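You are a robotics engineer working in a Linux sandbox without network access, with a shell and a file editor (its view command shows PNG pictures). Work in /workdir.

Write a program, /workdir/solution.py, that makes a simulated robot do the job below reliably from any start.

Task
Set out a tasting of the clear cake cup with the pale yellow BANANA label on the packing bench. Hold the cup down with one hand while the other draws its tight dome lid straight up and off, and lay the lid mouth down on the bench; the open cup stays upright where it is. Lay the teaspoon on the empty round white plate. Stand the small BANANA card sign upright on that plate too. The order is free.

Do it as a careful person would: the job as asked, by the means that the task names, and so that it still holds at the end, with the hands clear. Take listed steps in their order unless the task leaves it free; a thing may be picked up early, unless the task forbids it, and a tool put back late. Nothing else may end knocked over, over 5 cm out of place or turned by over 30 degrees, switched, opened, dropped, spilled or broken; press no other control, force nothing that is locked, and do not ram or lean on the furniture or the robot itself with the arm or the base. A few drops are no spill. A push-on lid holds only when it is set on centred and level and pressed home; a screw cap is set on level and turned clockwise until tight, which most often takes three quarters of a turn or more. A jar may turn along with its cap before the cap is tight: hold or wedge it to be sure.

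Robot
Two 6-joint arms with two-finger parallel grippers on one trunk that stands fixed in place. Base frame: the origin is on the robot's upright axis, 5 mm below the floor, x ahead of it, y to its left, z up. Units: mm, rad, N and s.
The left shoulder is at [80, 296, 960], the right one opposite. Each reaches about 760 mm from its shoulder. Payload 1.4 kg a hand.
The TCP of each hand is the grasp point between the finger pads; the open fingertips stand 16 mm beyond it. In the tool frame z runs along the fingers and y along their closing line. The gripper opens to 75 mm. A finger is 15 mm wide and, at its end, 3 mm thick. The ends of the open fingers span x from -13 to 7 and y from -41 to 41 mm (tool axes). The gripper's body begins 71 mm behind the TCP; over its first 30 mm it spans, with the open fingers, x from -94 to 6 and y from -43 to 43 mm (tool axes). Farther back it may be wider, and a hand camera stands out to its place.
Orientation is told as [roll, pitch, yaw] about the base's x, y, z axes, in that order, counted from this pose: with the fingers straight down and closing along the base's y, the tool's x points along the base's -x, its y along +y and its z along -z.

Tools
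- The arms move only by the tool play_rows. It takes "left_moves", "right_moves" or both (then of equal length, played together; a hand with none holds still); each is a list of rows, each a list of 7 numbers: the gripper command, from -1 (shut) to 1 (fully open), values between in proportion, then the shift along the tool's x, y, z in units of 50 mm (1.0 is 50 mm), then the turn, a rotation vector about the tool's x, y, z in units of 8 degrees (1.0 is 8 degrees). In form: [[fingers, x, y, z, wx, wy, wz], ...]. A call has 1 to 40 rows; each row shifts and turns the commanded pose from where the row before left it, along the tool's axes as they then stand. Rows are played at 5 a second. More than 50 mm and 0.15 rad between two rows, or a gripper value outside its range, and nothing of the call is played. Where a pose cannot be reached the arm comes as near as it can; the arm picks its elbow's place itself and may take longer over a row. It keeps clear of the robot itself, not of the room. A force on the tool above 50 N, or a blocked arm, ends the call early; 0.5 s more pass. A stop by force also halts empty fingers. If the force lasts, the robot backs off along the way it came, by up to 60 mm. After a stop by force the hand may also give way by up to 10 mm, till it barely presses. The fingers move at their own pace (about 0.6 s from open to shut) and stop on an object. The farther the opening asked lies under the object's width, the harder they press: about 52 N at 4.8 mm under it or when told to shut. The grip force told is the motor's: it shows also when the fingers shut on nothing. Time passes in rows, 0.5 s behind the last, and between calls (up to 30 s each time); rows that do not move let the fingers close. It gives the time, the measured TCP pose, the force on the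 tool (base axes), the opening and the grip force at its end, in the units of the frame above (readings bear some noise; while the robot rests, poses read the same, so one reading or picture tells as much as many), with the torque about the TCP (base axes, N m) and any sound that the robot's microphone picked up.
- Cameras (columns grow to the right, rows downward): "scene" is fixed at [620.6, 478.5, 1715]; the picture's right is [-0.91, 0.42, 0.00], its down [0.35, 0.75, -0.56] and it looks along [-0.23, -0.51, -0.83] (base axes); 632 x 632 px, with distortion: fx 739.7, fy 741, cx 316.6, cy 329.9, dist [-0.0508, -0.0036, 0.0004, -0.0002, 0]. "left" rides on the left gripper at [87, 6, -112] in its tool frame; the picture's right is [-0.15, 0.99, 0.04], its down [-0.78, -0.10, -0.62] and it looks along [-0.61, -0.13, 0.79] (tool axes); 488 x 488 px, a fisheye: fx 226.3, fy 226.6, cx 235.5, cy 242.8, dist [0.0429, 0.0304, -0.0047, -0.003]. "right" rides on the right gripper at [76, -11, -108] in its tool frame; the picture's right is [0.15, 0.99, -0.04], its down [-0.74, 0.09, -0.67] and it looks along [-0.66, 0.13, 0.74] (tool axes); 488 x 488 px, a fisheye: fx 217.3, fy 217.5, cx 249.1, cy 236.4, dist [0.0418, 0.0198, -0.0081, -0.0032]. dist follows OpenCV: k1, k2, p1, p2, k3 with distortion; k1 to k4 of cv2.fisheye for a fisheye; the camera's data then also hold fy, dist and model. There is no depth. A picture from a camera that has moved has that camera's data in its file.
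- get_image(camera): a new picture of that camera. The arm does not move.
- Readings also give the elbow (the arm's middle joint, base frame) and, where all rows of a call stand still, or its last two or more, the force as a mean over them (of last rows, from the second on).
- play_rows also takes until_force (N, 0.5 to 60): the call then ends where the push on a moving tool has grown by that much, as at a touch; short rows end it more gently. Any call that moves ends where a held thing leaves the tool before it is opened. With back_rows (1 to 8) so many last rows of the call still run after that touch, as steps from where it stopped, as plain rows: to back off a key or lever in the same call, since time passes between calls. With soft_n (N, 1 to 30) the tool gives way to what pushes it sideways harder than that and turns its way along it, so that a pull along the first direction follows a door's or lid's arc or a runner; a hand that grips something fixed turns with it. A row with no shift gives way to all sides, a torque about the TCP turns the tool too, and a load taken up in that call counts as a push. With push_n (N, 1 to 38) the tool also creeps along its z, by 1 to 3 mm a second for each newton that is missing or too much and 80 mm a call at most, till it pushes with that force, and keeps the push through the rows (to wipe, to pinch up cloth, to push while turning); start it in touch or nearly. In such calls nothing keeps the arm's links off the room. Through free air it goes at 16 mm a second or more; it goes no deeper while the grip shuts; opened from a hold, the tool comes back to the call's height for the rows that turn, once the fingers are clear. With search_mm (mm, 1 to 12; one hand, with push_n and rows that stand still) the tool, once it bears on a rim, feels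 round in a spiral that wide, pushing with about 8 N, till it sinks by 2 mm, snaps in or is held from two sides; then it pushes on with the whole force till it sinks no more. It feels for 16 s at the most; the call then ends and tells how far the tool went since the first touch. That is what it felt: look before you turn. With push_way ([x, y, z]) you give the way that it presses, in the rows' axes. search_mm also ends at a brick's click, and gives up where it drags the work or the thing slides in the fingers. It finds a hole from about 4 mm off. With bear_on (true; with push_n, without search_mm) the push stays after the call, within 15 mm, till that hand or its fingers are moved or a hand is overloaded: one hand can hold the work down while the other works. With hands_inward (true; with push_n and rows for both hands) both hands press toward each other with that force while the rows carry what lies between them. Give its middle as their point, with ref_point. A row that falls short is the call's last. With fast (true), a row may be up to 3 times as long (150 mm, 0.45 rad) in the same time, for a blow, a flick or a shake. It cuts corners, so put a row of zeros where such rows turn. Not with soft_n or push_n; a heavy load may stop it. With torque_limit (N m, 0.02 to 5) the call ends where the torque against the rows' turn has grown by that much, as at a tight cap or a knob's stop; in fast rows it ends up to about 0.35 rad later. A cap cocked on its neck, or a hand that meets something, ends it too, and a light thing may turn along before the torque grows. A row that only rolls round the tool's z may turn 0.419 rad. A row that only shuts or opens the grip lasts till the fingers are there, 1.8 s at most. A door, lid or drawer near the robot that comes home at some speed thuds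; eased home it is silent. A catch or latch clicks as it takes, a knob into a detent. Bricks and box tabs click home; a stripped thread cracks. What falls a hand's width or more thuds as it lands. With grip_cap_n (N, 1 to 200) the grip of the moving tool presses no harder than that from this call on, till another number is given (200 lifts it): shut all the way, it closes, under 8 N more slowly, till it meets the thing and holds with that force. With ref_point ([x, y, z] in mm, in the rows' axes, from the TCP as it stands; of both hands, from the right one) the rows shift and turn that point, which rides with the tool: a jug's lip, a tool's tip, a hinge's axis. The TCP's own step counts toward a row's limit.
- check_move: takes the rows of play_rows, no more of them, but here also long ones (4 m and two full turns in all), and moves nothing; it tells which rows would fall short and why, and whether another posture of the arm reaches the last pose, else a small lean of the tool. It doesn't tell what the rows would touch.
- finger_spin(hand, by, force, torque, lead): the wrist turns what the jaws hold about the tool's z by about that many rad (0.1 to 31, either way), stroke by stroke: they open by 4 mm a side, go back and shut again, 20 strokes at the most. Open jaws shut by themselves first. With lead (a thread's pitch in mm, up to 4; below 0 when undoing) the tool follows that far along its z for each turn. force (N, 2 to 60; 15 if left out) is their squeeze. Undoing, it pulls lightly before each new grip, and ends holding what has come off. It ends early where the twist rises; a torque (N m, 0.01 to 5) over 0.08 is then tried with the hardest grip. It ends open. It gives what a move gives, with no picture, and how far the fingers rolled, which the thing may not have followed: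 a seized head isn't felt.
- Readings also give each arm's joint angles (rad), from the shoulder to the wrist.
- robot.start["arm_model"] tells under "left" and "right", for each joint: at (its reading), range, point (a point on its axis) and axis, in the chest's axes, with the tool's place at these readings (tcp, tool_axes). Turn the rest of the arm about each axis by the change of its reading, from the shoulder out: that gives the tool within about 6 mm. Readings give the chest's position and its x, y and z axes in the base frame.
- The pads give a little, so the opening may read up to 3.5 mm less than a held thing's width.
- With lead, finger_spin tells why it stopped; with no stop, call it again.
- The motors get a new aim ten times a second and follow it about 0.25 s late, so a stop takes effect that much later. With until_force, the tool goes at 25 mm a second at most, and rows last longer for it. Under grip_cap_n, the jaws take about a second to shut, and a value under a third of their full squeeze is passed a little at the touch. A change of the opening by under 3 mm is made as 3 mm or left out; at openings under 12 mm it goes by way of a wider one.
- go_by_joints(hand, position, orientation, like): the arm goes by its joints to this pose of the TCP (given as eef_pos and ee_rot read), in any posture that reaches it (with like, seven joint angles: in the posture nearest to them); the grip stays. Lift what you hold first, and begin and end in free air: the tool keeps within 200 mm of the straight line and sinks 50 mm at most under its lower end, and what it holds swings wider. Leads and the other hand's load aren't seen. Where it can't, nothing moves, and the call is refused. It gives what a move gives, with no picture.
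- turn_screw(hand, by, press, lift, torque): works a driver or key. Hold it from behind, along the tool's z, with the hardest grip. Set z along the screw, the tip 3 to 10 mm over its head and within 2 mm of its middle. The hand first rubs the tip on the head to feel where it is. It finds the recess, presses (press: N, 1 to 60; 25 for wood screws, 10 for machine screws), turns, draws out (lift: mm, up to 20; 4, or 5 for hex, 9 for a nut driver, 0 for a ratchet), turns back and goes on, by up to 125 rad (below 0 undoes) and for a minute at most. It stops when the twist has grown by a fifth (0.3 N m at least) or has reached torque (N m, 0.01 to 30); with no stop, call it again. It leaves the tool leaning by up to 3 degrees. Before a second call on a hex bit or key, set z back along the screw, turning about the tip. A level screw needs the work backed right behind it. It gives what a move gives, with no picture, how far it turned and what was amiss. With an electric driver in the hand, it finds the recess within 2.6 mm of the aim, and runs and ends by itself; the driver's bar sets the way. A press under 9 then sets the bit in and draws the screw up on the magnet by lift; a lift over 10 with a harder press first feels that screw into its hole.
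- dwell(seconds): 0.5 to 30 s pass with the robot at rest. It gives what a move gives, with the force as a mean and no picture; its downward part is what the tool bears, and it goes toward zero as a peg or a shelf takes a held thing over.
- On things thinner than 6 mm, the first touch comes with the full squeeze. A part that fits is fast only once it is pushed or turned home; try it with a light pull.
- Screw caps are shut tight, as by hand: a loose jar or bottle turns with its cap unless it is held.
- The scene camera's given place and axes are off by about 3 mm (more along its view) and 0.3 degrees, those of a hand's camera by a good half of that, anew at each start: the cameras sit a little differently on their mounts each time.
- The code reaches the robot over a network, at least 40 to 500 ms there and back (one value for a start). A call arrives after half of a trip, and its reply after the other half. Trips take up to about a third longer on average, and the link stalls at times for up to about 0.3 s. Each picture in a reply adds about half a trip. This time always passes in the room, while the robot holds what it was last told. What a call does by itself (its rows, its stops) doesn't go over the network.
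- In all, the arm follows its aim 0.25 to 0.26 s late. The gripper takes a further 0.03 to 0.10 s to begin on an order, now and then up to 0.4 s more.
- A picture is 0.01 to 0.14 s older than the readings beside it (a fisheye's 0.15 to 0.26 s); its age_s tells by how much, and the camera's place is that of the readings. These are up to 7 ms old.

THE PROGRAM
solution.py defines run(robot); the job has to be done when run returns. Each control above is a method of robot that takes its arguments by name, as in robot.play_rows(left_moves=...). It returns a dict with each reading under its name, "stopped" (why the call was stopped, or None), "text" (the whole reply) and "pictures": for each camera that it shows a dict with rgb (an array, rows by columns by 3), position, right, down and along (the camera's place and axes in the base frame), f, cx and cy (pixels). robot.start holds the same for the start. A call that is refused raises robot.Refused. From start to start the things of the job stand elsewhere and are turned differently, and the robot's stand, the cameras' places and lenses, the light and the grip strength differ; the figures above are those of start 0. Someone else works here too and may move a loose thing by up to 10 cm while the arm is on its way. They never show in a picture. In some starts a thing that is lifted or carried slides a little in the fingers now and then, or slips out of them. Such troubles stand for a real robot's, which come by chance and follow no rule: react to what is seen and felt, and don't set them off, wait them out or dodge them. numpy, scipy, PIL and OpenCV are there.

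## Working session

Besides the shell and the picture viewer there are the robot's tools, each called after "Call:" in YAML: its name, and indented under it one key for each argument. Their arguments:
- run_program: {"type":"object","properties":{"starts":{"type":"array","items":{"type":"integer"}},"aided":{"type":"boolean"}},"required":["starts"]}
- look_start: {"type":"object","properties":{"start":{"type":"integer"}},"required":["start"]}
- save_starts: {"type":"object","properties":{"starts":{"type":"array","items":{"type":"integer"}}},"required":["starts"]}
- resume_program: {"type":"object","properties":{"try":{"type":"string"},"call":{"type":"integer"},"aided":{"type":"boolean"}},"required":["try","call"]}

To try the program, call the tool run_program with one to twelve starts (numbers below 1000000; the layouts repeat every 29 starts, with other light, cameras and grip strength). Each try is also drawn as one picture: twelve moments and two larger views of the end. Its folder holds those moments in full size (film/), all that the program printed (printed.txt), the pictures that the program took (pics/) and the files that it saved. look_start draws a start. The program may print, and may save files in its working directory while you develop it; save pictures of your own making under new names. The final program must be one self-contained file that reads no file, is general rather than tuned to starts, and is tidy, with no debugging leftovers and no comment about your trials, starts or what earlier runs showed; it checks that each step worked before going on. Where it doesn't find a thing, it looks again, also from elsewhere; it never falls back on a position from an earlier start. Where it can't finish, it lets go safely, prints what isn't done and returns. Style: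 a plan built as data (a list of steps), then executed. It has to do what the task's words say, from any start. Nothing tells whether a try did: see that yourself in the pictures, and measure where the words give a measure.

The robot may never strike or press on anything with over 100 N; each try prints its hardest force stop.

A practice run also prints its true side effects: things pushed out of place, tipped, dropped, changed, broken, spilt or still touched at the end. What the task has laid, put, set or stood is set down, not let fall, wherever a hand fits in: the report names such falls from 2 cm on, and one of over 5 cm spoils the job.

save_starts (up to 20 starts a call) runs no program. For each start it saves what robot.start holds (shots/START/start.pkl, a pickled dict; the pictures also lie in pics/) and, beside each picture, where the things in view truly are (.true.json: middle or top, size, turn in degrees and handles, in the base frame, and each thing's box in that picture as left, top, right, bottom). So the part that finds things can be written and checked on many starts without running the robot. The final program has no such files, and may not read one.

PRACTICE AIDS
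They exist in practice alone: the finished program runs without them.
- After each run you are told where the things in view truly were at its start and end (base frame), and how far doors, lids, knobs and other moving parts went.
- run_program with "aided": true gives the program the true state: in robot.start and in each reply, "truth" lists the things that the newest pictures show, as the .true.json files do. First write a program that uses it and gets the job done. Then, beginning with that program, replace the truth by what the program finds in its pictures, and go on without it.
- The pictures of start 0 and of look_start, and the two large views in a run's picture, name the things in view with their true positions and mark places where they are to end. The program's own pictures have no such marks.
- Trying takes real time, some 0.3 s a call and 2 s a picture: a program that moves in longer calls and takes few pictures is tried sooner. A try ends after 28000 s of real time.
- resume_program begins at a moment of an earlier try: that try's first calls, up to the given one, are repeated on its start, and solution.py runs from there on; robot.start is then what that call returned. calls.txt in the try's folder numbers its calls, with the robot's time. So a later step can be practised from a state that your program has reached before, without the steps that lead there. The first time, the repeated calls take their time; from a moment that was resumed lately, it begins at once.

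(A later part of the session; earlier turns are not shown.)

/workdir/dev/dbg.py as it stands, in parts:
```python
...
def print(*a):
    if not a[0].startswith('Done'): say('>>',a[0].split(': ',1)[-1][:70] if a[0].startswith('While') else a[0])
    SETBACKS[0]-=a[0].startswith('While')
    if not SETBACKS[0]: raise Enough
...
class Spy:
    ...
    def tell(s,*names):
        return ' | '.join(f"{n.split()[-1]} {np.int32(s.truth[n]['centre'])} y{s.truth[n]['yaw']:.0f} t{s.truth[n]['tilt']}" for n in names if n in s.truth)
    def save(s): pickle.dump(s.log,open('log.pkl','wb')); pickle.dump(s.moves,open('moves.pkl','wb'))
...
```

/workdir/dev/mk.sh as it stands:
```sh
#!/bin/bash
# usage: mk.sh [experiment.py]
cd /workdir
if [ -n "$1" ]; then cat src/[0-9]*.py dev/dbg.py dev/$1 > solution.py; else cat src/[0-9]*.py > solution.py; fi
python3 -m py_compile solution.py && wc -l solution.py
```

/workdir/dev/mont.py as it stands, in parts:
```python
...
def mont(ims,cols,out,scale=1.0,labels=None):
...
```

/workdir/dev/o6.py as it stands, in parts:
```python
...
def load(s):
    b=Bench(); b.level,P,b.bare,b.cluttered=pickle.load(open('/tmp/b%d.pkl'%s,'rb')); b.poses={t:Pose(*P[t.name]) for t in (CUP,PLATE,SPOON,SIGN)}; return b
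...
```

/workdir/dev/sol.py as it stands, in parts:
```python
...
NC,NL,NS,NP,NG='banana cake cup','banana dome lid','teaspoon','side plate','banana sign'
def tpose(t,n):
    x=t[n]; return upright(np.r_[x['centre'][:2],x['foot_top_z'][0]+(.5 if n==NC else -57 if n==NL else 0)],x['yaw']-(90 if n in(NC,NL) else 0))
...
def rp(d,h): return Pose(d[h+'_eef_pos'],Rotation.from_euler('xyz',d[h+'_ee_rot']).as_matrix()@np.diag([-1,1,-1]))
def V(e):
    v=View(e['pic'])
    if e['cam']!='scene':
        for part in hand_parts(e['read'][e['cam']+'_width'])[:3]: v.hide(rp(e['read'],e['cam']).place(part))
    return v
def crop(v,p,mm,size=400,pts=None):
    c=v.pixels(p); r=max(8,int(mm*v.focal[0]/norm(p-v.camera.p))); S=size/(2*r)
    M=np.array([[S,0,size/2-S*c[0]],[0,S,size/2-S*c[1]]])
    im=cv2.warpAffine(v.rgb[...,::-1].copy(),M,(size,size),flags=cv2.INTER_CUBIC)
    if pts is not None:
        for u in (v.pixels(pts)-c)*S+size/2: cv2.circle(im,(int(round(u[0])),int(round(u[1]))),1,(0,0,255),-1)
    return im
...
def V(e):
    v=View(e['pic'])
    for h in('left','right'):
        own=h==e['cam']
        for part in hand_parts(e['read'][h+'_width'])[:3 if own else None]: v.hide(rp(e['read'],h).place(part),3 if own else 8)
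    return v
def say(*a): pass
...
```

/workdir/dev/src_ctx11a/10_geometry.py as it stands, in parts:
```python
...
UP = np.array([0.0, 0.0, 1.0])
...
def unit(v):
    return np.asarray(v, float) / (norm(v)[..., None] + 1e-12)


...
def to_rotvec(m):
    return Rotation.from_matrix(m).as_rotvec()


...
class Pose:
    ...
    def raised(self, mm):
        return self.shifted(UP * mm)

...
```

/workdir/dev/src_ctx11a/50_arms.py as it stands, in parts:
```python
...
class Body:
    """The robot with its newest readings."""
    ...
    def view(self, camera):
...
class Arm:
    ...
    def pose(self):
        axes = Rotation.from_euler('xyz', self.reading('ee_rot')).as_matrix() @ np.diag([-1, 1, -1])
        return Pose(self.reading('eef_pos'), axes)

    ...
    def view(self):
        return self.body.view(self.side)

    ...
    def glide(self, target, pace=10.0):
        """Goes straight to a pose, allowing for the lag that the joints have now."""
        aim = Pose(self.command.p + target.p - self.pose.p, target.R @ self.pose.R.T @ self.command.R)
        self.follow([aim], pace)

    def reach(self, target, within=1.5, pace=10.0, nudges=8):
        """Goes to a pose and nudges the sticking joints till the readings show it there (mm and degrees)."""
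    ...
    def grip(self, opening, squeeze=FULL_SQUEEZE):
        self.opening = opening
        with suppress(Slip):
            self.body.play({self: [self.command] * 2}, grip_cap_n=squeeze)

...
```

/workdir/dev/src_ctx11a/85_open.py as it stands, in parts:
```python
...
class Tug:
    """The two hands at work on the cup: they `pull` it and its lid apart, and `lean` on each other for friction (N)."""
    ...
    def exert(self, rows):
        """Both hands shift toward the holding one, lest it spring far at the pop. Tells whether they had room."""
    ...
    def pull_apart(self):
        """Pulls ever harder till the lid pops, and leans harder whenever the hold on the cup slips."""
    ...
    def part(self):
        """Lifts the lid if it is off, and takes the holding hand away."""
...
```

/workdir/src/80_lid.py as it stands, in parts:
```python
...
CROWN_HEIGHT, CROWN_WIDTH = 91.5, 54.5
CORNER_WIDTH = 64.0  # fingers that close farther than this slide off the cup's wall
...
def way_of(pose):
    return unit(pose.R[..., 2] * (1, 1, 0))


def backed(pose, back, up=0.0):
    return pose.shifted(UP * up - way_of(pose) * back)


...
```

View /workdir/runs/068_start211/film.png

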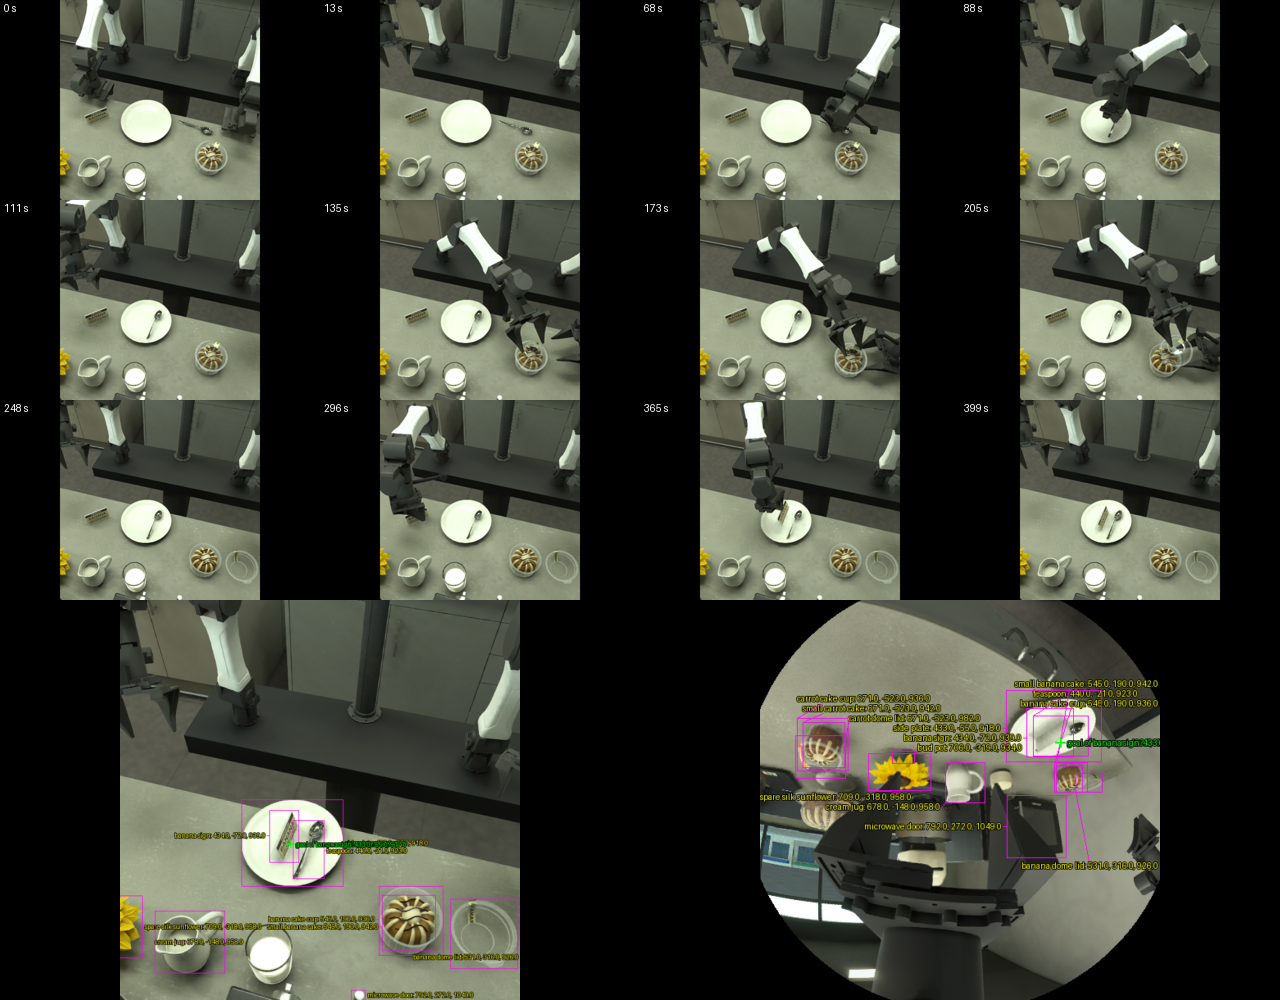

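```bash
cd /workdir && cat dev/t2.py; cat dev/v6.py; cat dev/dbg.py | head -70; grep -n "def straining" -B8 -A16 src/10_geometry.py; sed -n 60,86p runs/068_start211/calls.txt | awk '{printf "%s:%s%s ",$1,$2,substr($4,1,1)}'
```

```text
def run(robot):
    spy=Spy(robot); body=Body(spy); h,p=body.left,body.right; h.opening=75; p.opening=CROWN_WIDTH-8
    T=h.pose.raised(-9); h.glide(backed(T,5)); h.reach(T,within=1.2,nudges=4)
    for c in('scene','left','right'): body.view(c)
    t=Tug(body,h,p)
    with suppress(Setback): t.pull_apart()
    for c in('scene','left','right'): body.view(c)
    t.part(); say(p.width,spy.tell(NL)); spy.save()
exec(open('/workdir/dev/sol.py').read())
d=sorted(glob.glob('/workdir/runs/*'))[-1]; L=pickle.load(open(d+'/log.pkl','rb')); print(open(d+'/dbg.txt').read()[-1500:])
o=[];last=None
for n,k,r in pickle.load(open(d+'/moves.pkl','rb')):
    c=np.r_[r['left_eef_pos'],r['right_eef_pos'],2*r['left_width'],2*r['right_width']]
    if last is None or np.abs(c-last).max()>2.5: print(n,np.int32(r['left_eef_pos']),r['left_width'],r['left_grip_force'],np.int32(r['right_eef_pos']),r['right_width'],(r['stopped'] or '')[17:50]); last=c
mont([crop(V(e),tpose(e['truth'],NC).p+80*UP,150,488) if e['cam']=='scene' else e['pic']['rgb'][...,::-1].copy() for e in L[:6]],3,'/workdir/dev/z.png')


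# ---- DEV ONLY
import pickle, time
np.set_printoptions(precision=1, suppress=True, linewidth=200)
NC,NL,NS,NP,NG='banana cake cup','banana dome lid','teaspoon','side plate','banana sign'
NAME={CUP:NC,OPEN_CUP:NC,LID:NL,SPOON:NS,PLATE:NP,SIGN:NG}
_print=print
def say(*a):
    with open('dbg.txt','a') as f: _print(*a,file=f)
SETBACKS=[6]
class Enough(BaseException): pass
def print(*a):
    if not a[0].startswith('Done'): say('>>',a[0].split(': ',1)[-1][:70] if a[0].startswith('While') else a[0])
    SETBACKS[0]-=a[0].startswith('While')
    if not SETBACKS[0]: raise Enough
SPY=[]
class Spy:
    def __init__(s, robot):
        s.r=robot; s.start=robot.start; s.Refused=robot.Refused; s.log=[]; s.truth={}; s.tag=''; s.n=0; s.moves=[]; s.th=NS
        s.take(robot.start); SPY.append(s)
    def take(s,d):
        if 'left_eef_pos' in d: s.last={k:v for k,v in d.items() if k not in('pictures','arm_model')}
        for t in d.get('truth',[]): s.truth[t['name']]=t
        return d
    def play_rows(s,**k):
        s.n+=1; d=s.take(s.r.play_rows(**k)); s.moves.append((s.n,k,s.last))
        if (d['stopped'] or d.get('heard')) and d.get('heard')!='pop': say('   !',s.n,str(d['stopped'])[15:62],d.get('heard'))
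        return d
    def get_image(s,camera):
        s.n+=1; d=s.take(s.r.get_image(camera=camera)); s.log.append(dict(tag=s.tag,n=s.n,cam=camera,pic=d['pictures'][camera],read=s.last,truth=dict(s.truth))); return d
    def pose(s,n):
        x=s.truth[n]; return upright(np.r_[x['centre'][:2],x['foot_top_z'][0]+(.5 if n==NC else -57 if n==NL else 0)],x['yaw']-(90 if n in(NC,NL) else 0))
    def tell(s,*names):
        return ' | '.join(f"{n.split()[-1]} {np.int32(s.truth[n]['centre'])} y{s.truth[n]['yaw']:.0f} t{s.truth[n]['tilt']}" for n in names if n in s.truth)
    def save(s): pickle.dump(s.log,open('log.pkl','wb')); pickle.dump(s.moves,open('moves.pkl','wb'))
def hook(name,before=None,after=None,tag=True):
    f=globals()[name]
    def g(*a,**k):
        if tag: SPY[0].tag=name
        if before: before(*a,**k)
        r=f(*a,**k)
        if after: after(r,*a,**k)
        return r
    globals()[name]=g
def _surveyed(r,body,bench,*a,**k):
    s=SPY[0]; o=[]
    for th,p in bench.poses.items():
        t=s.pose(NAME[th]) if NAME[th] in s.truth else Pose()
        o.append('%s %d,%d'%(th.name.split()[-1][-5:],*(p.p-t.p)[:2].round())+(' z%d'%(p.p-t.p)[2] if th is PLATE else '' if th in(OPEN_CUP,LID) else ' y%d'%wrap(p.yaw-t.yaw)))
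    s.log[-1]['bench']={th.name:(p.p,p.R) for th,p in bench.poses.items()}
    say('survey',s.n,'; '.join(o))
def _dn(p): return -np.degrees(np.arcsin(p.R[2,2]))
hook('survey',after=_surveyed)
hook('track',after=lambda r,view,thing,pose,*a,**k:SPY[0].log[-1].setdefault('tracks',[]).append((thing.name,(pose.p,pose.R),None if r is None else (r.p,r.R))),tag=False)
hook('take',before=lambda bench,th,plan:setattr(SPY[0],'th',NAME[th]) or say('take',SPY[0].n,th.name,plan.arm.side,'cost %.0f dn %.0f'%(plan.cost,_dn(plan.grasp)),'spot',plan.spot.p.round(),plan.spot.yaw.round()))
hook('set_down',before=lambda bench,th,plan:say('  w',plan.arm.width))
def _rel(arm,*a):
    if SPY[0].truth and SPY[0].tag=='set_down': arm.view(); say('  release',SPY[0].n,arm.width,SPY[0].tell(SPY[0].th))
hook('release',before=_rel,tag=False)
def _open(body,bench,plan):
    SPY[0].c0=SPY[0].pose(NC) if SPY[0].truth else None
    say('open',SPY[0].n,plan.holder.side,'cost %.0f s%.0f t%.0f hold %.0f/%.0f pinch dn %.0f'%(plan.cost,norm(plan.nudge.p),plan.nudge.yaw,azimuth(way_of(bench.poses[CUP]@plan.hold)),_dn(plan.hold),_dn(plan.pinch)),SPY[0].tell(NC))
hook('draw_lid',before=_open)
hook('open_cup'); hook('move_lid'); hook('approach')
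hook('nudge_cup',before=lambda *a:say('nudge',SPY[0].n,SPY[0].tell(NC)),after=lambda r,b,arm,n:SPY[0].truth and arm.view())
hook('lay_lid',before=lambda bench,arm,spot:say('  lay',SPY[0].n,spot.p.round(),spot.yaw.round(),arm.width))
_part=Tug.part
def _pt(t):
    say('   end','%.1f'%t.lean,'%.1f/%d'%(t.pull,t.slips),']',t.holder.width,t.puller.width,t.body.sounds,SPY[0].n); _part(t)
175-    joints = within_limits(joints_for(side, pose))
176-    for _ in range(4):
177-        slopes = np.radians(jacobian(side, joints)[:3]) * (1, 1, joints[2] > JOINT_MIN[2], 0, 0, 0)
178-        miss = pose.p - tool_pose(side, joints).p
179-        joints = within_limits(joints + np.linalg.solve(slopes.T @ slopes + 0.25 * np.eye(6), slopes.T @ miss))
180-    return tool_pose(side, joints)
181-
182-
183:def straining(side, pose, force, moment=(0, 0, 0)):
184-    """The aim with which the soft joints, at rest in a pose, exert this force and moment at the TCP."""
185-    joints = joints_for(side, pose)
186-    twist = np.degrees(np.r_[force, moment] @ jacobian(side, joints) / JOINT_STIFFNESS)
187-    return tool_pose(side, within_limits(joints + twist))
188-
189-
190-def hand_parts(opening):
191-    """Points on the two fingers, the gripper's body, the wrist and the camera, in tool axes."""
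192-    sections = (16, -13, 3), (-2, -25, 11), (-20, -42, 19), (-38, -85, 27), (-55, -88, 28)
193-    finger = np.array([(x, opening / 2 + y, z) for z, back, thickness in sections
194-                       for x in np.linspace(back, 7, 2 + (7 - back) // 25) for y in (0, thickness)])
195-    body = vector(*combinations((-94, -44, 6), (-43, 0, 43), (-71, -101)))
196-    around, back = combinations(np.arange(0, 360, 45), (-135, -175))
197-    wrist = vector(-44, 0, back) + 33 * heading(around)
198-    camera = vector(*combinations((70, 98), (-20, 20), (-126, -102)))
199-    return [finger, finger * (1, -1, 1), body, wrist, camera]
60:122.1g 61:128.4p 62:129.5p 63:129.9g 64:131.3p 65:131.7g 66:133.9p 67:135.0p 68:135.3g 69:136.9p 70:138.0p 71:139.1p 72:140.2p 73:141.3p 74:142.4p 75:144.7p 76:146.5p 77:148.0p 78:149.3p 79:150.4p 80:151.7p 81:152.1g 82:154.2p 83:155.3p 84:155.7g 85:157.5p 86:158.7p 
```

```bash
cd /workdir && cat > dev/t3.py <<'E'


def run(robot):
    spy=Spy(robot); body=Body(spy); h,p=body.left,body.right; h.opening=75; p.opening=CROWN_WIDTH-8
    for c in('scene','left','right'): body.view(c)
    t=Tug(body,h,p)
    with suppress(Setback): t.pull_apart()
    for c in('scene','left','right'): body.view(c)
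    t.part(); say(p.width,spy.tell(NL)); spy.save()
E
cat > dev/v7.py <<'E'
exec(open('/workdir/dev/sol.py').read())
d=sorted(glob.glob('/workdir/runs/*'))[-1] if len(sys.argv)<2 else glob.glob('/workdir/runs/'+sys.argv[1]+'*')[0]
L=pickle.load(open(d+'/log.pkl','rb')); print(open(d+'/dbg.txt').read()[-1500:])
M=pickle.load(open(d+'/moves.pkl','rb')); r0=L[0]['read']; H,P=rp(r0,'left'),rp(r0,'right')
al=way_of(P); ac=unit(np.cross(al,np.cross(way_of(H),al))); A=np.c_[ac,al,UP]; last=None
I=lambda x:' '.join('%d'%round(v) for v in x)
for n,k,r in M:
    h,p=rp(r,'left'),rp(r,'right')
    c=np.r_[h.p,p.p,2*r['left_width'],2*r['right_width']]
    if last is None or np.abs(c-last).max()>3 or r.get('heard'):
        print(n,'H',I((h.p-H.p)@A),'F',I(np.array(r['left_wrist_force'])@A),'w',r['left_width'],r['left_grip_force'],'| P',I((p.p-P.p)@A),'rot',I(np.degrees(to_rotvec(p.R@P.R.T))@A),'F',I(np.array(r['right_wrist_force'])@A),r['right_width'],(r['stopped'] or '')[17:40],r.get('heard') or ''); last=c
if len(L)>=6: mont([crop(V(e),tpose(e['truth'],NC).p+80*UP,150,488) if e['cam']=='scene' else e['pic']['rgb'][...,::-1].copy() for e in L[:6]],3,'/workdir/dev/z.png')
E
grep -n "JOINT_STIFFNESS =" src/10_geometry.py; bash dev/mk.sh t3.py
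```

```text
118:JOINT_STIFFNESS = np.array([80.0, 80.0, 80.0, 12.0, 12.0, 12.0]) * 1e3  # N mm / rad
1725 solution.py
```

Call:
resume_program:
  try: "068_start211"
  call: 89
  aided: true

```text
start 211: the program ran to its end; ended at 206 s after 32 calls; force stops 0; side effects: none; picture: runs/069_start211/film.png
truly, at the start (base frame, mm): banana cake cup middle [532.0, 207.0, 936.0], turned -109.0 degrees; teaspoon middle [402.0, 137.0, 915.0], turned 81.0 degrees; side plate middle [433.0, -55.0, 918.0], turned 9.0 degrees; banana sign middle [465.0, -252.0, 933.0], turned 133.0 degrees; small banana cake middle [532.0, 207.0, 942.0], turned -81.0 degrees; banana dome lid middle [532.0, 207.0, 982.0], turned -109.0 degrees; right bench cupboard door middle [390.0, -414.0, 518.0], turned to 0.0 degrees (shut 0.0, open 108.0); bud pot middle [706.0, -319.0, 934.0], turned 90.0 degrees; spare silk sunflower middle [709.0, -318.0, 958.0], turned 90.0 degrees; left bench cupboard door middle [393.0, 152.0, 518.0], turned to 0.0 degrees (shut 0.0, open 108.0); cream jug middle [678.0, -148.0, 958.0], turned 145.0 degrees; carrot cake cup middle [671.0, -523.0, 936.0], turned -39.0 degrees; small carrot cake middle [671.0, -523.0, 942.0], turned -112.0 degrees; carrot dome lid middle [671.0, -523.0, 982.0], turned -39.0 degrees
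truly, at the end (base frame, mm): banana cake cup middle [549.0, 192.0, 936.0], turned -105.0 degrees; teaspoon middle [440.0, -22.0, 923.0], turned 173.0 degrees; side plate middle [433.0, -55.0, 918.0], turned 9.0 degrees; banana sign middle [465.0, -252.0, 933.0], turned 133.0 degrees; banana dome lid middle [501.0, 202.0, 960.0], turned -115.0 degrees; small banana cake middle [549.0, 193.0, 942.0], turned -78.0 degrees; microwave door middle [792.0, 272.0, 1049.0], turned to 0.0 degrees (shut 0.0, open 100.0); microwave power dial middle [764.0, 43.0, 1102.0], turned to 180.0 degrees (shut 0.0, open 180.0); microwave timer dial middle [764.0, 43.0, 1005.0], turned to 0.0 degrees (shut 0.0, open 300.0); glass of glaze middle [668.0, -20.0, 950.0], turned 83.0 degrees; cream jug middle [678.0, -148.0, 958.0], turned 145.0 degrees
truly, parts that move: right bench cupboard door turns from 0 (shut) to 108 (open) degrees: 0 at the start, 0 to 0 on the way, 0 at the end; left bench cupboard door turns from 0 (shut) to 108 (open) degrees: 0 at the start, 0 to 0 on the way, 0 at the end; microwave door turns from 0 (shut) to 100 (open) degrees: 0 at the start, 0 to 0 on the way, 0 at the end; microwave power dial turns from 0 (shut) to 180 (open) degrees: 180 at the start, 180 to 180 on the way, 180 at the end; microwave timer dial turns from 0 (shut) to 300 (open) degrees: 0 at the start, 0 to 0 on the way, 0 at the end; microwave turntable turns from 0 (shut) to 90 (open) degrees: 0 at the start, 0 to 0 on the way, 0 at the end
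```

```bash
cd /workdir && python3 dev/v7.py
```

```text
   ! 11 2 (left hand): the held thing left the tool; th None
   end 11.0 7.5/2 ] 63.6 44.7 pop 28
  after cup [549 192 936] y-105 t0
44.7 lid [501 202 960] y-115 t52

4 H 0 0 0 F -3 -1 -2 w 75.0 0.1 | P -6 0 0 rot 0 0 1 F 3 -2 3 54.2  
5 H 0 1 0 F -3 1 0 w 72.7 3.3 | P -5 0 0 rot 1 0 0 F 2 2 3 54.2  
11 H -1 1 -1 F -2 0 2 w 68.9 4.3 | P -4 0 2 rot 1 0 0 F 2 -1 -1 54.2 (left hand): the held t 
12 H -4 3 -2 F 0 -1 0 w 64.5 0.0 | P 2 0 1 rot 1 0 -1 F 1 -1 0 54.2  
13 H -7 1 -4 F -3 1 0 w 63.8 0.5 | P -6 -1 4 rot 0 0 0 F 6 -6 -4 54.2  
18 H -7 0 -6 F -5 1 1 w 64.0 2.1 | P -11 -2 5 rot 0 0 1 F 8 -3 -4 54.2  
21 H -10 -1 -6 F -6 -2 2 w 64.3 3.6 | P -15 -3 7 rot 0 0 1 F 9 0 -4 54.2  
25 H -5 0 -4 F 0 2 1 w 63.6 0.1 | P -78 -7 80 rot 12 8 8 F -1 2 0 44.7 (right hand): the held  pop
29 H -9 3 -3 F 1 2 1 w 63.6 0.0 | P -4 0 77 rot 1 1 1 F 4 -15 -5 44.7  
30 H -9 1 -4 F 0 -1 0 w 74.8 0.0 | P -5 0 77 rot 1 1 1 F 2 -8 -3 44.7  
31 H -78 13 61 F 0 -1 -4 w 74.8 0.1 | P -5 0 77 rot 1 1 1 F 2 -7 -3 44.7  
```

View /workdir/dev/z.png

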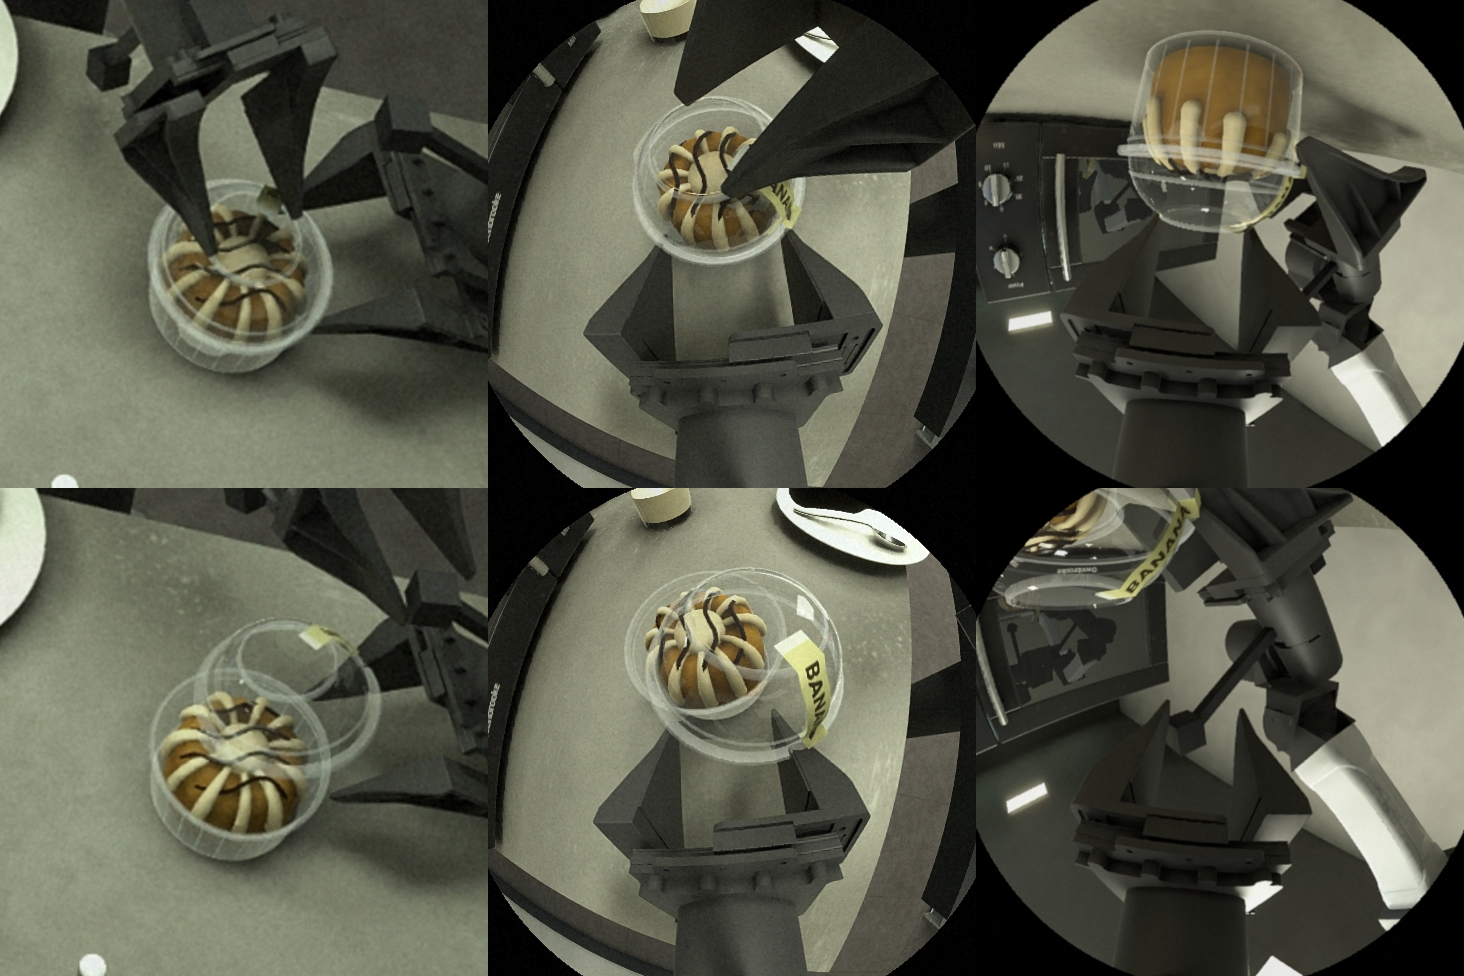

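```bash
cd /workdir && cat > dev/t4.tpl <<'E'


def run(robot):
    spy=Spy(robot); body=Body(spy); h,p=body.left,body.right; h.opening=75; p.opening=CROWN_WIDTH-8
    spy.log.append(dict(read=spy.last))
    t=Tug(body,h,p); LEAN,SQ,STEP,ROWS=@ARGS@
    t.lean=LEAN; t.exert(8); h.grip(CORNER_WIDTH,SQ); h.opening=max(h.width-3.5,CORNER_WIDTH)
    while not t.popped and not t.hopeless:
        t.pull+=STEP; t.exert(ROWS)
    t.part(); say(p.width,spy.tell(NL)); spy.save()
E
cat > dev/x.sh <<'E'
#!/bin/bash
sed "s/@ARGS@/$2/" /workdir/dev/$1.tpl > /workdir/dev/_x.py; bash /workdir/dev/mk.sh _x.py >/dev/null
E
bash dev/x.sh t4 "7,9,2,2"
```

```text
(no output)
```

Call:
resume_program:
  try: "068_start211"
  call: 89
  aided: true

```text
start 211: the program ran to its end; ended at 182 s after 12 calls; force stops 0; side effects: none; picture: runs/070_start211/film.png
truly, at the start (base frame, mm): banana cake cup middle [532.0, 207.0, 936.0], turned -109.0 degrees; teaspoon middle [402.0, 137.0, 915.0], turned 81.0 degrees; side plate middle [433.0, -55.0, 918.0], turned 9.0 degrees; banana sign middle [465.0, -252.0, 933.0], turned 133.0 degrees; small banana cake middle [532.0, 207.0, 942.0], turned -81.0 degrees; banana dome lid middle [532.0, 207.0, 982.0], turned -109.0 degrees; right bench cupboard door middle [390.0, -414.0, 518.0], turned to 0.0 degrees (shut 0.0, open 108.0); bud pot middle [706.0, -319.0, 934.0], turned 90.0 degrees; spare silk sunflower middle [709.0, -318.0, 958.0], turned 90.0 degrees; left bench cupboard door middle [393.0, 152.0, 518.0], turned to 0.0 degrees (shut 0.0, open 108.0); cream jug middle [678.0, -148.0, 958.0], turned 145.0 degrees; carrot cake cup middle [671.0, -523.0, 936.0], turned -39.0 degrees; small carrot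 cake middle [671.0, -523.0, 942.0], turned -112.0 degrees; carrot dome lid middle [671.0, -523.0, 982.0], turned -39.0 degrees
truly, at the end (base frame, mm): banana cake cup middle [541.0, 196.0, 936.0], turned -108.0 degrees; teaspoon middle [440.0, -22.0, 923.0], turned 173.0 degrees; side plate middle [433.0, -55.0, 918.0], turned 9.0 degrees; banana sign middle [465.0, -252.0, 933.0], turned 133.0 degrees; banana dome lid middle [556.0, 242.0, 960.0], turned -74.0 degrees; small banana cake middle [541.0, 197.0, 942.0], turned -80.0 degrees; microwave door middle [792.0, 272.0, 1049.0], turned to 0.0 degrees (shut 0.0, open 100.0); microwave power dial middle [764.0, 43.0, 1102.0], turned to 180.0 degrees (shut 0.0, open 180.0); microwave timer dial middle [764.0, 43.0, 1005.0], turned to 0.0 degrees (shut 0.0, open 300.0); glass of glaze middle [668.0, -20.0, 950.0], turned 83.0 degrees; cream jug middle [678.0, -148.0, 958.0], turned 145.0 degrees
truly, parts that move: right bench cupboard door turns from 0 (shut) to 108 (open) degrees: 0 at the start, 0 to 0 on the way, 0 at the end; left bench cupboard door turns from 0 (shut) to 108 (open) degrees: 0 at the start, 0 to 0 on the way, 0 at the end; microwave door turns from 0 (shut) to 100 (open) degrees: 0 at the start, 0 to 0 on the way, 0 at the end; microwave timer dial turns from 0 (shut) to 300 (open) degrees: 0 at the start, 0 to 0 on the way, 0 at the end; microwave power dial turns from 0 (shut) to 180 (open) degrees: 180 at the start, 180 to 180 on the way, 180 at the end; microwave turntable turns from 0 (shut) to 90 (open) degrees: 0 at the start, 0 to 0 on the way, 0 at the end
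```

```bash
cd /workdir && sed -i 's/np.abs(c-last).max()>3 /np.abs(c-last).max()>1.5 /' dev/v7.py; python3 dev/v7.py
```

```text
   end 7.0 12.0/0 ] 69.3 44.7 pop 8
  after cup [541 196 936] y-108 t0
44.7 lid [556 242 960] y-74 t53

1 H -2 -1 0 F -5 -6 -2 w 75.0 0.0 | P -11 -1 1 rot 1 1 1 F 10 -12 -2 54.2  
2 H -2 0 0 F -3 5 1 w 73.3 5.9 | P -11 -1 1 rot 1 1 1 F 8 -8 -1 54.2  
4 H -3 -1 -1 F -5 -3 1 w 73.3 6.4 | P -11 -1 3 rot 1 0 1 F 9 -8 -4 54.2  
6 H -4 -1 -1 F -4 1 3 w 73.3 6.0 | P -11 -1 6 rot 1 1 1 F 7 -3 -6 54.2  
8 H 0 -1 -7 F 0 0 0 w 69.3 0.0 | P -67 -7 107 rot 15 10 8 F -1 0 0 44.7 (right hand): the held  pop
9 H -8 1 -9 F 2 1 -2 w 69.3 0.0 | P -13 -2 87 rot 2 2 2 F 4 -12 -4 44.7  
10 H -8 1 -8 F 1 3 -2 w 75.0 0.0 | P -3 -1 85 rot 2 1 1 F 2 -7 -2 44.7  
11 H -79 12 62 F 0 -1 -3 w 75.0 0.1 | P -3 -1 85 rot 2 1 1 F 3 -8 -2 44.7  
```

```bash
cd /workdir && cat > dev/t4.tpl <<'E'


def run(robot):
    spy=Spy(robot); body=Body(spy); h,p=body.left,body.right; h.opening=75; p.opening=CROWN_WIDTH-8
    spy.log.append(dict(read=spy.last))
    LOW,LEAN,SQ,STEP,ROWS=@ARGS@
    if LOW: T=h.pose.raised(-LOW); h.glide(backed(T,3)); h.reach(T,within=1.2,nudges=4)
    t=Tug(body,h,p)
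    t.lean=LEAN; t.exert(8); h.grip(CORNER_WIDTH,SQ); h.opening=max(h.width-3.5,CORNER_WIDTH)
    while not t.popped and not t.hopeless:
        t.pull+=STEP; t.exert(ROWS)
    say(t.pull); p.view(); say(p.width,spy.tell(NL,NC)); spy.save()
E
bash dev/x.sh t4 "8,7,9,1,2"
```

```text
(no output)
```

Call:
resume_program:
  try: "068_start211"
  call: 89
  aided: true

```text
start 211: the program ran to its end; ended at 185 s after 17 calls; force stops 0; side effects: cup banana/cap is still touched; picture: runs/071_start211/film.png
truly, at the start (base frame, mm): banana cake cup middle [532.0, 207.0, 936.0], turned -109.0 degrees; teaspoon middle [402.0, 137.0, 915.0], turned 81.0 degrees; side plate middle [433.0, -55.0, 918.0], turned 9.0 degrees; banana sign middle [465.0, -252.0, 933.0], turned 133.0 degrees; small banana cake middle [532.0, 207.0, 942.0], turned -81.0 degrees; banana dome lid middle [532.0, 207.0, 982.0], turned -109.0 degrees; right bench cupboard door middle [390.0, -414.0, 518.0], turned to 0.0 degrees (shut 0.0, open 108.0); bud pot middle [706.0, -319.0, 934.0], turned 90.0 degrees; spare silk sunflower middle [709.0, -318.0, 958.0], turned 90.0 degrees; left bench cupboard door middle [393.0, 152.0, 518.0], turned to 0.0 degrees (shut 0.0, open 108.0); cream jug middle [678.0, -148.0, 958.0], turned 145.0 degrees; carrot cake cup middle [671.0, -523.0, 936.0], turned -39.0 degrees; small carrot cake middle [671.0, -523.0, 942.0], turned -112.0 degrees; carrot dome lid middle [671.0, -523.0, 982.0], turned -39.0 degrees
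truly, at the end (base frame, mm): banana cake cup middle [538.0, 200.0, 936.0], turned -109.0 degrees; teaspoon middle [440.0, -22.0, 923.0], turned 173.0 degrees; side plate middle [433.0, -55.0, 918.0], turned 9.0 degrees; banana sign middle [465.0, -252.0, 933.0], turned 133.0 degrees; banana dome lid middle [509.0, 258.0, 1048.0], turned -100.0 degrees; small banana cake middle [539.0, 201.0, 942.0], turned -81.0 degrees; microwave door middle [792.0, 272.0, 1049.0], turned to 0.0 degrees (shut 0.0, open 100.0); glass of glaze middle [668.0, -20.0, 950.0], turned 83.0 degrees; microwave timer dial middle [764.0, 43.0, 1005.0], turned to 0.0 degrees (shut 0.0, open 300.0); microwave power dial middle [764.0, 43.0, 1102.0], turned to 180.0 degrees (shut 0.0, open 180.0); microwave turntable middle [958.0, 263.0, 956.0], turned to 0.0 degrees (shut 0.0, open 90.0); cream jug middle [678.0, -148.0, 958.0], turned 145.0 degrees
truly, parts that move: right bench cupboard door turns from 0 (shut) to 108 (open) degrees: 0 at the start, 0 to 0 on the way, 0 at the end; left bench cupboard door turns from 0 (shut) to 108 (open) degrees: 0 at the start, 0 to 0 on the way, 0 at the end; microwave door turns from 0 (shut) to 100 (open) degrees: 0 at the start, 0 to 0 on the way, 0 at the end; microwave timer dial turns from 0 (shut) to 300 (open) degrees: 0 at the start, 0 to 0 on the way, 0 at the end; microwave power dial turns from 0 (shut) to 180 (open) degrees: 180 at the start, 180 to 180 on the way, 180 at the end; microwave turntable turns from 0 (shut) to 90 (open) degrees: 0 at the start, 0 to 0 on the way, 0 at the end
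```

```bash
cd /workdir && python3 dev/v7.py
```

```text
   ! 15 2 (left hand): the held thing left the tool; th None
9
54.2 lid [ 509  258 1048] y-100 t10 | cup [538 200 936] y-109 t0

1 H 0 0 -1 F 0 0 2 w 75.0 0.0 | P 1 0 0 rot 0 0 0 F -1 2 2 54.2  
2 H 1 0 -3 F 0 0 2 w 75.0 0.0 | P 1 0 0 rot 0 0 0 F 0 1 4 54.2  
3 H 0 0 -9 F -1 -2 2 w 75.0 0.0 | P 1 0 0 rot 0 0 0 F -1 2 3 54.2  
6 H -1 -1 -11 F -3 5 1 w 75.0 0.1 | P -11 -1 1 rot 0 1 1 F 9 -5 2 54.2  
7 H -1 -1 -11 F -3 5 0 w 73.3 6.4 | P -11 -1 1 rot 1 1 1 F 7 -3 2 54.2  
10 H -2 -1 -12 F -3 4 2 w 73.3 6.0 | P -12 -1 3 rot 1 0 1 F 8 -9 -4 54.2  
12 H -2 -1 -12 F -3 3 2 w 73.1 5.7 | P -11 -1 4 rot 1 0 1 F 6 1 -1 54.2  
15 H -7 0 -14 F 0 1 0 w 68.5 0.1 | P -6 -2 2 rot 0 -1 -1 F 1 -3 -1 54.2 (left hand): the held t 
16 H -4 0 -16 F -3 -4 2 w 68.5 0.0 | P -58 -2 68 rot 10 8 7 F -4 11 -3 54.2  pop
```

```bash
cd /workdir && cat > dev/tc.py <<'E'
import pickle,sys,glob
for d in sum([sorted(glob.glob('/workdir/runs/'+a+'*')) for a in sys.argv[1:]],[]):
    try: M=pickle.load(open(d+'/moves.pkl','rb'))
    except Exception: continue
    two=[n for n,k,r in M if 'left_moves' in k and 'right_moves' in k]
    T=[l.split() for l in open(d+'/dbg.txt') if l.startswith('   end') or l.startswith('open')]
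    if two and len(T)>1: print(d.split('/')[-1],two[0]-1,T[0][2][0],T[1][1],T[1][2],' '.join(T[1][-4:-1]),end=' || ')
E
python3 dev/tc.py 05 06
cat > dev/t5.tpl <<'E'


def run(robot):
    spy=Spy(robot); body=Body(spy); h,p=body.left,body.right; h.opening=75; p.opening=CROWN_WIDTH-8
    spy.log.append(dict(read=spy.last))
    LOW,=@ARGS@,
    if LOW: T=h.pose.raised(-LOW); h.glide(backed(T,3)); h.reach(T,within=1.2,nudges=4)
    t=Tug(body,h,p)
    with suppress(Setback): t.pull_apart()
    say(t.lean,t.pull,t.slips); p.view(); say(p.width,spy.tell(NL,NC)); spy.save()
E
bash dev/x.sh t5 "8"
```

```text
051_start118 161 l 3.0 6.5 -5] 64.6 54.7 || 051_start119 196 r 16.5 13.5 -10] 0.0 54.2 || 051_start122 117 l 3.0 4.5 0] 73.3 54.8 || 051_start132 164 r 14.0 11.0 -2] 0.0 54.5 || 051_start138 96 l 5.499999999999999 8.5 -4] 62.6 54.0 || 051_start140 120 l 3.0 8.5 -14] 66.0 54.2 || 051_start23 79 l 16.0 7.0 7 -11] 64.6 || 051_start7 94 l 10.166666666666666 7.5 -6] 64.0 47.2 || 052_start106 116 l 11.25 10.0 2 -9] 63.3 || 052_start120 124 l 3.0 8.5 1] 67.5 54.4 || 052_start121 87 l 3.0 10.5 -1] 73.7 54.2 || 052_start123 97 l 8.0 9.5 -15] 62.9 54.0 || 052_start124 97 l 3.0 5.5 0] 73.7 55.0 || 052_start125 101 r 10.0 7.0 -8] 0.0 54.2 || 052_start23 108 l 10.5 10.5 0] 63.4 47.4 || 052_start7 84 l 9.5 7.5 -2] 62.8 53.8 || 053_start126 98 l 3.0 11.0/0 69.4 54.3 pop || 053_start127 97 l 3.0 2.5/0 73.1 54.6 pop || 053_start128 116 l 3.0 9.0/0 73.5 54.1 pop || 053_start129 133 l 3.0 7.0/0 69.7 54.5 pop || 053_start130 113 r 10.5 7.5/0 0.0 54.2 pop || 053_start131 118 l 4.8 4.0/1 63.6 54.0 pop || 053_start133 134 l 3.0 5.5/0 68.3 54.5 pop || 053_start134 130 l 3.0 5.5/0 63.5 54.2 pop || 053_start136 95 r 9.5 6.5/0 0.0 53.9 pop || 053_start137 113 l 3.0 6.5/0 68.0 54.3 pop || 057_start130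 106 r 10.0 7.0/0 0.0 54.2 pop || 057_start133 153 l 3.0 4.5/0 68.0 54.3 pop || 057_start139 83 l 3.0 4.0/0 73.9 55.4 pop || 057_start141 127 r 9.5 6.5/0 0.0 54.5 pop || 057_start142 99 l 6.8 7.5/1 62.7 54.1 pop || 057_start143 95 l 3.0 5.0/0 69.6 54.2 pop || 057_start145 85 l 3.0 6.0/0 73.3 54.5 pop || 057_start146 102 r 16.0 13.0/0 0.0 54.8 pop || 057_start155 87 l 3.0 6.5/0 73.6 54.2 pop || 059_start200 83 l 3.0 2.5/0 72.9 54.5 pop || 059_start208 97 l 10.5 10.0/2 62.9 44.8 pop || 059_start209 121 r 9.5 6.5/0 0.0 54.3 pop || 067_start106 115 l 11.0 8.0/4 ] 63.6 54.2 || 067_start200 113 l 3.0 2.5/0 73.6 54.5 pop || 067_start208 86 l 8.5 10.8/2 65.0 54.2 pop || 067_start209 129 r 102 left 234 934] y-61 || 067_start23 108 l 12.0 11.0/4 ] 63.4 45.8 || 067_start7 85 l 9.5 9.5/3 63.5 47.5 pop || 
```

Call:
resume_program:
  try: "068_start211"
  call: 89
  aided: true

```text
start 211: the program ran to its end; ended at 200 s after 27 calls; force stops 0; side effects: cup banana/cap is still touched; picture: runs/072_start211/film.png
truly, at the start (base frame, mm): banana cake cup middle [532.0, 207.0, 936.0], turned -109.0 degrees; teaspoon middle [402.0, 137.0, 915.0], turned 81.0 degrees; side plate middle [433.0, -55.0, 918.0], turned 9.0 degrees; banana sign middle [465.0, -252.0, 933.0], turned 133.0 degrees; small banana cake middle [532.0, 207.0, 942.0], turned -81.0 degrees; banana dome lid middle [532.0, 207.0, 982.0], turned -109.0 degrees; right bench cupboard door middle [390.0, -414.0, 518.0], turned to 0.0 degrees (shut 0.0, open 108.0); bud pot middle [706.0, -319.0, 934.0], turned 90.0 degrees; spare silk sunflower middle [709.0, -318.0, 958.0], turned 90.0 degrees; left bench cupboard door middle [393.0, 152.0, 518.0], turned to 0.0 degrees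 (shut 0.0, open 108.0); cream jug middle [678.0, -148.0, 958.0], turned 145.0 degrees; carrot cake cup middle [671.0, -523.0, 936.0], turned -39.0 degrees; small carrot cake middle [671.0, -523.0, 942.0], turned -112.0 degrees; carrot dome lid middle [671.0, -523.0, 982.0], turned -39.0 degrees
truly, at the end (base frame, mm): banana cake cup middle [542.0, 203.0, 936.0], turned -111.0 degrees; teaspoon middle [440.0, -22.0, 923.0], turned 173.0 degrees; side plate middle [433.0, -55.0, 918.0], turned 9.0 degrees; banana sign middle [465.0, -252.0, 933.0], turned 133.0 degrees; banana dome lid middle [491.0, 271.0, 1038.0], turned -98.0 degrees; small banana cake middle [541.0, 204.0, 942.0], turned -83.0 degrees; microwave door middle [792.0, 272.0, 1049.0], turned to 0.0 degrees (shut 0.0, open 100.0); glass of glaze middle [668.0, -20.0, 950.0], turned 83.0 degrees; microwave timer dial middle [764.0, 43.0, 1005.0], turned to 0.0 degrees (shut 0.0, open 300.0); microwave power dial middle [764.0, 43.0, 1102.0], turned to 180.0 degrees (shut 0.0, open 180.0); microwave turntable middle [958.0, 263.0, 956.0], turned to 0.0 degrees (shut 0.0, open 90.0); cream jug middle [678.0, -148.0, 958.0], turned 145.0 degrees
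truly, parts that move: right bench cupboard door turns from 0 (shut) to 108 (open) degrees: 0 at the start, 0 to 0 on the way, 0 at the end; left bench cupboard door turns from 0 (shut) to 108 (open) degrees: 0 at the start, 0 to 0 on the way, 0 at the end; microwave door turns from 0 (shut) to 100 (open) degrees: 0 at the start, 0 to 0 on the way, 0 at the end; microwave timer dial turns from 0 (shut) to 300 (open) degrees: 0 at the start, 0 to 0 on the way, 0 at the end; microwave power dial turns from 0 (shut) to 180 (open) degrees: 180 at the start, 180 to 180 on the way, 180 at the end; microwave turntable turns from 0 (shut) to 90 (open) degrees: 0 at the start, 0 to 0 on the way, 0 at the end
```

```bash
cd /workdir && sed -i 's/np.abs(c-last).max()>1.5 /np.abs(c-last).max()>3 /' dev/v7.py; python3 dev/v7.py
```

```text
   ! 16 2 (left hand): the held thing left the tool; th None
10.5 7.0 3
53.8 lid [ 491  271 1038] y-98 t6 | cup [542 203 936] y-111 t0

1 H 0 0 -1 F 0 0 2 w 75.0 0.0 | P 1 0 0 rot 0 0 0 F -1 2 2 54.2  
2 H 1 0 -4 F 0 -4 2 w 75.0 0.0 | P 1 0 0 rot 0 0 0 F -1 2 2 54.2  
3 H 1 0 -8 F -2 1 2 w 75.0 0.0 | P 1 0 0 rot 0 0 0 F 0 1 3 54.2  
4 H 1 0 -8 F -2 -4 0 w 75.0 0.0 | P -5 -1 0 rot 1 0 0 F 2 0 2 54.2  
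5 H -1 1 -8 F -2 1 1 w 69.3 4.5 | P -4 0 0 rot 1 0 0 F 2 1 2 54.2  
16 H -3 3 -10 F 0 0 1 w 64.9 0.0 | P 1 0 1 rot 1 0 -1 F 1 0 0 54.2 (left hand): the held t 
18 H -6 3 -16 F -2 2 3 w 62.6 2.4 | P -5 0 5 rot 1 1 0 F 5 -3 -7 54.2  
20 H -8 1 -17 F -4 1 3 w 62.6 1.7 | P -9 -1 5 rot 1 0 1 F 7 -1 -5 54.2  
23 H -10 -1 -17 F -5 3 3 w 62.8 2.8 | P -13 -2 6 rot 0 0 1 F 10 -5 -6 54.2  
26 H -5 1 -15 F -4 2 2 w 65.1 0.1 | P -80 -7 59 rot 8 8 9 F 1 5 -2 53.8  pop
```

```bash
cd /workdir && bash dev/x.sh t5 "7"
```

```text
(no output)
```

Call:
resume_program:
  try: "067_start7"
  call: 85
  aided: true

```text
start 7: the program ran to its end; ended at 177 s after 27 calls; force stops 0; side effects: cup banana/cap is still touched; picture: runs/073_start7/film.png
truly, at the start (base frame, mm): banana cake cup middle [511.0, 146.0, 938.0], turned -79.0 degrees; teaspoon middle [409.0, 35.0, 917.0], turned 135.0 degrees; side plate middle [460.0, -155.0, 920.0], turned 89.0 degrees; banana sign middle [514.0, -306.0, 935.0], turned -132.0 degrees; banana dome lid middle [511.0, 146.0, 984.0], turned -79.0 degrees; small banana cake middle [511.0, 146.0, 944.0], turned -51.0 degrees; carrot dome lid middle [595.0, -594.0, 984.0], turned -57.0 degrees; small carrot cake middle [595.0, -594.0, 944.0], turned -130.0 degrees; carrot cake cup middle [595.0, -594.0, 938.0], turned -57.0 degrees
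truly, at the end (base frame, mm): banana cake cup middle [514.0, 145.0, 938.0], turned -80.0 degrees; teaspoon middle [464.0, -190.0, 926.0], turned 168.0 degrees; side plate middle [463.0, -155.0, 920.0], turned 90.0 degrees; banana sign middle [514.0, -306.0, 935.0], turned -132.0 degrees; banana dome lid middle [491.0, 186.0, 1013.0], turned -76.0 degrees; small banana cake middle [514.0, 146.0, 944.0], turned -51.0 degrees; microwave door middle [768.0, 214.0, 1051.0], turned to 0.0 degrees (shut 0.0, open 100.0); microwave timer dial middle [738.0, -15.0, 1007.0], turned to 0.0 degrees (shut 0.0, open 300.0); glass of glaze middle [668.0, -82.0, 952.0], turned 67.0 degrees; microwave power dial middle [738.0, -15.0, 1104.0], turned to 180.0 degrees (shut 0.0, open 180.0); cream jug middle [648.0, -198.0, 960.0], turned -138.0 degrees
truly, parts that move: microwave door turns from 0 (shut) to 100 (open) degrees: 0 at the start, 0 to 0 on the way, 0 at the end; microwave power dial turns from 0 (shut) to 180 (open) degrees: 180 at the start, 180 to 180 on the way, 180 at the end; microwave timer dial turns from 0 (shut) to 300 (open) degrees: 0 at the start, 0 to 0 on the way, 0 at the end; left bench cupboard door turns from 0 (shut) to 108 (open) degrees: 0 at the start, 0 to 0 on the way, 0 at the end
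```

```bash
cd /workdir && python3 dev/v7.py
```

```text
   ! 8 1 (left hand): the held thing left the tool; th None
9.25 6.0 3
53.8 lid [ 491  186 1013] y-76 t5 | cup [514 145 938] y-80 t0

1 H 0 0 -2 F 1 6 1 w 75.0 0.1 | P 0 0 0 rot 0 0 0 F 0 0 2 54.0  
2 H 0 0 -6 F 1 3 1 w 75.0 0.1 | P 0 0 0 rot 0 0 0 F -1 0 2 54.0  
6 H 0 0 -6 F -1 2 0 w 75.0 0.0 | P -4 -1 0 rot 0 0 1 F 1 0 3 54.0  
7 H -2 2 -7 F 0 4 2 w 66.2 1.5 | P -3 0 1 rot 0 0 0 F 3 0 2 53.8  
8 H -4 4 -8 F 0 0 0 w 63.2 0.1 | P 2 0 1 rot 0 0 -1 F 0 0 0 53.8 (left hand): the held t 
9 H -3 3 -9 F -5 -2 2 w 63.5 0.4 | P -2 0 1 rot 0 0 0 F 3 -3 -1 53.8  
12 H -4 3 -13 F -4 -5 1 w 63.5 1.1 | P -2 0 2 rot 0 0 0 F 4 -5 -4 53.8  
20 H -7 2 -15 F -4 0 2 w 63.5 2.2 | P -7 -1 6 rot 1 1 1 F 7 -3 -6 53.8  
23 H -9 2 -15 F -5 4 3 w 63.8 2.9 | P -11 -1 8 rot 1 1 1 F 9 -3 -4 53.8  
26 H -8 4 -16 F -5 3 2 w 63.2 0.1 | P -48 -3 32 rot 5 5 5 F 6 -1 -3 53.8  pop
```

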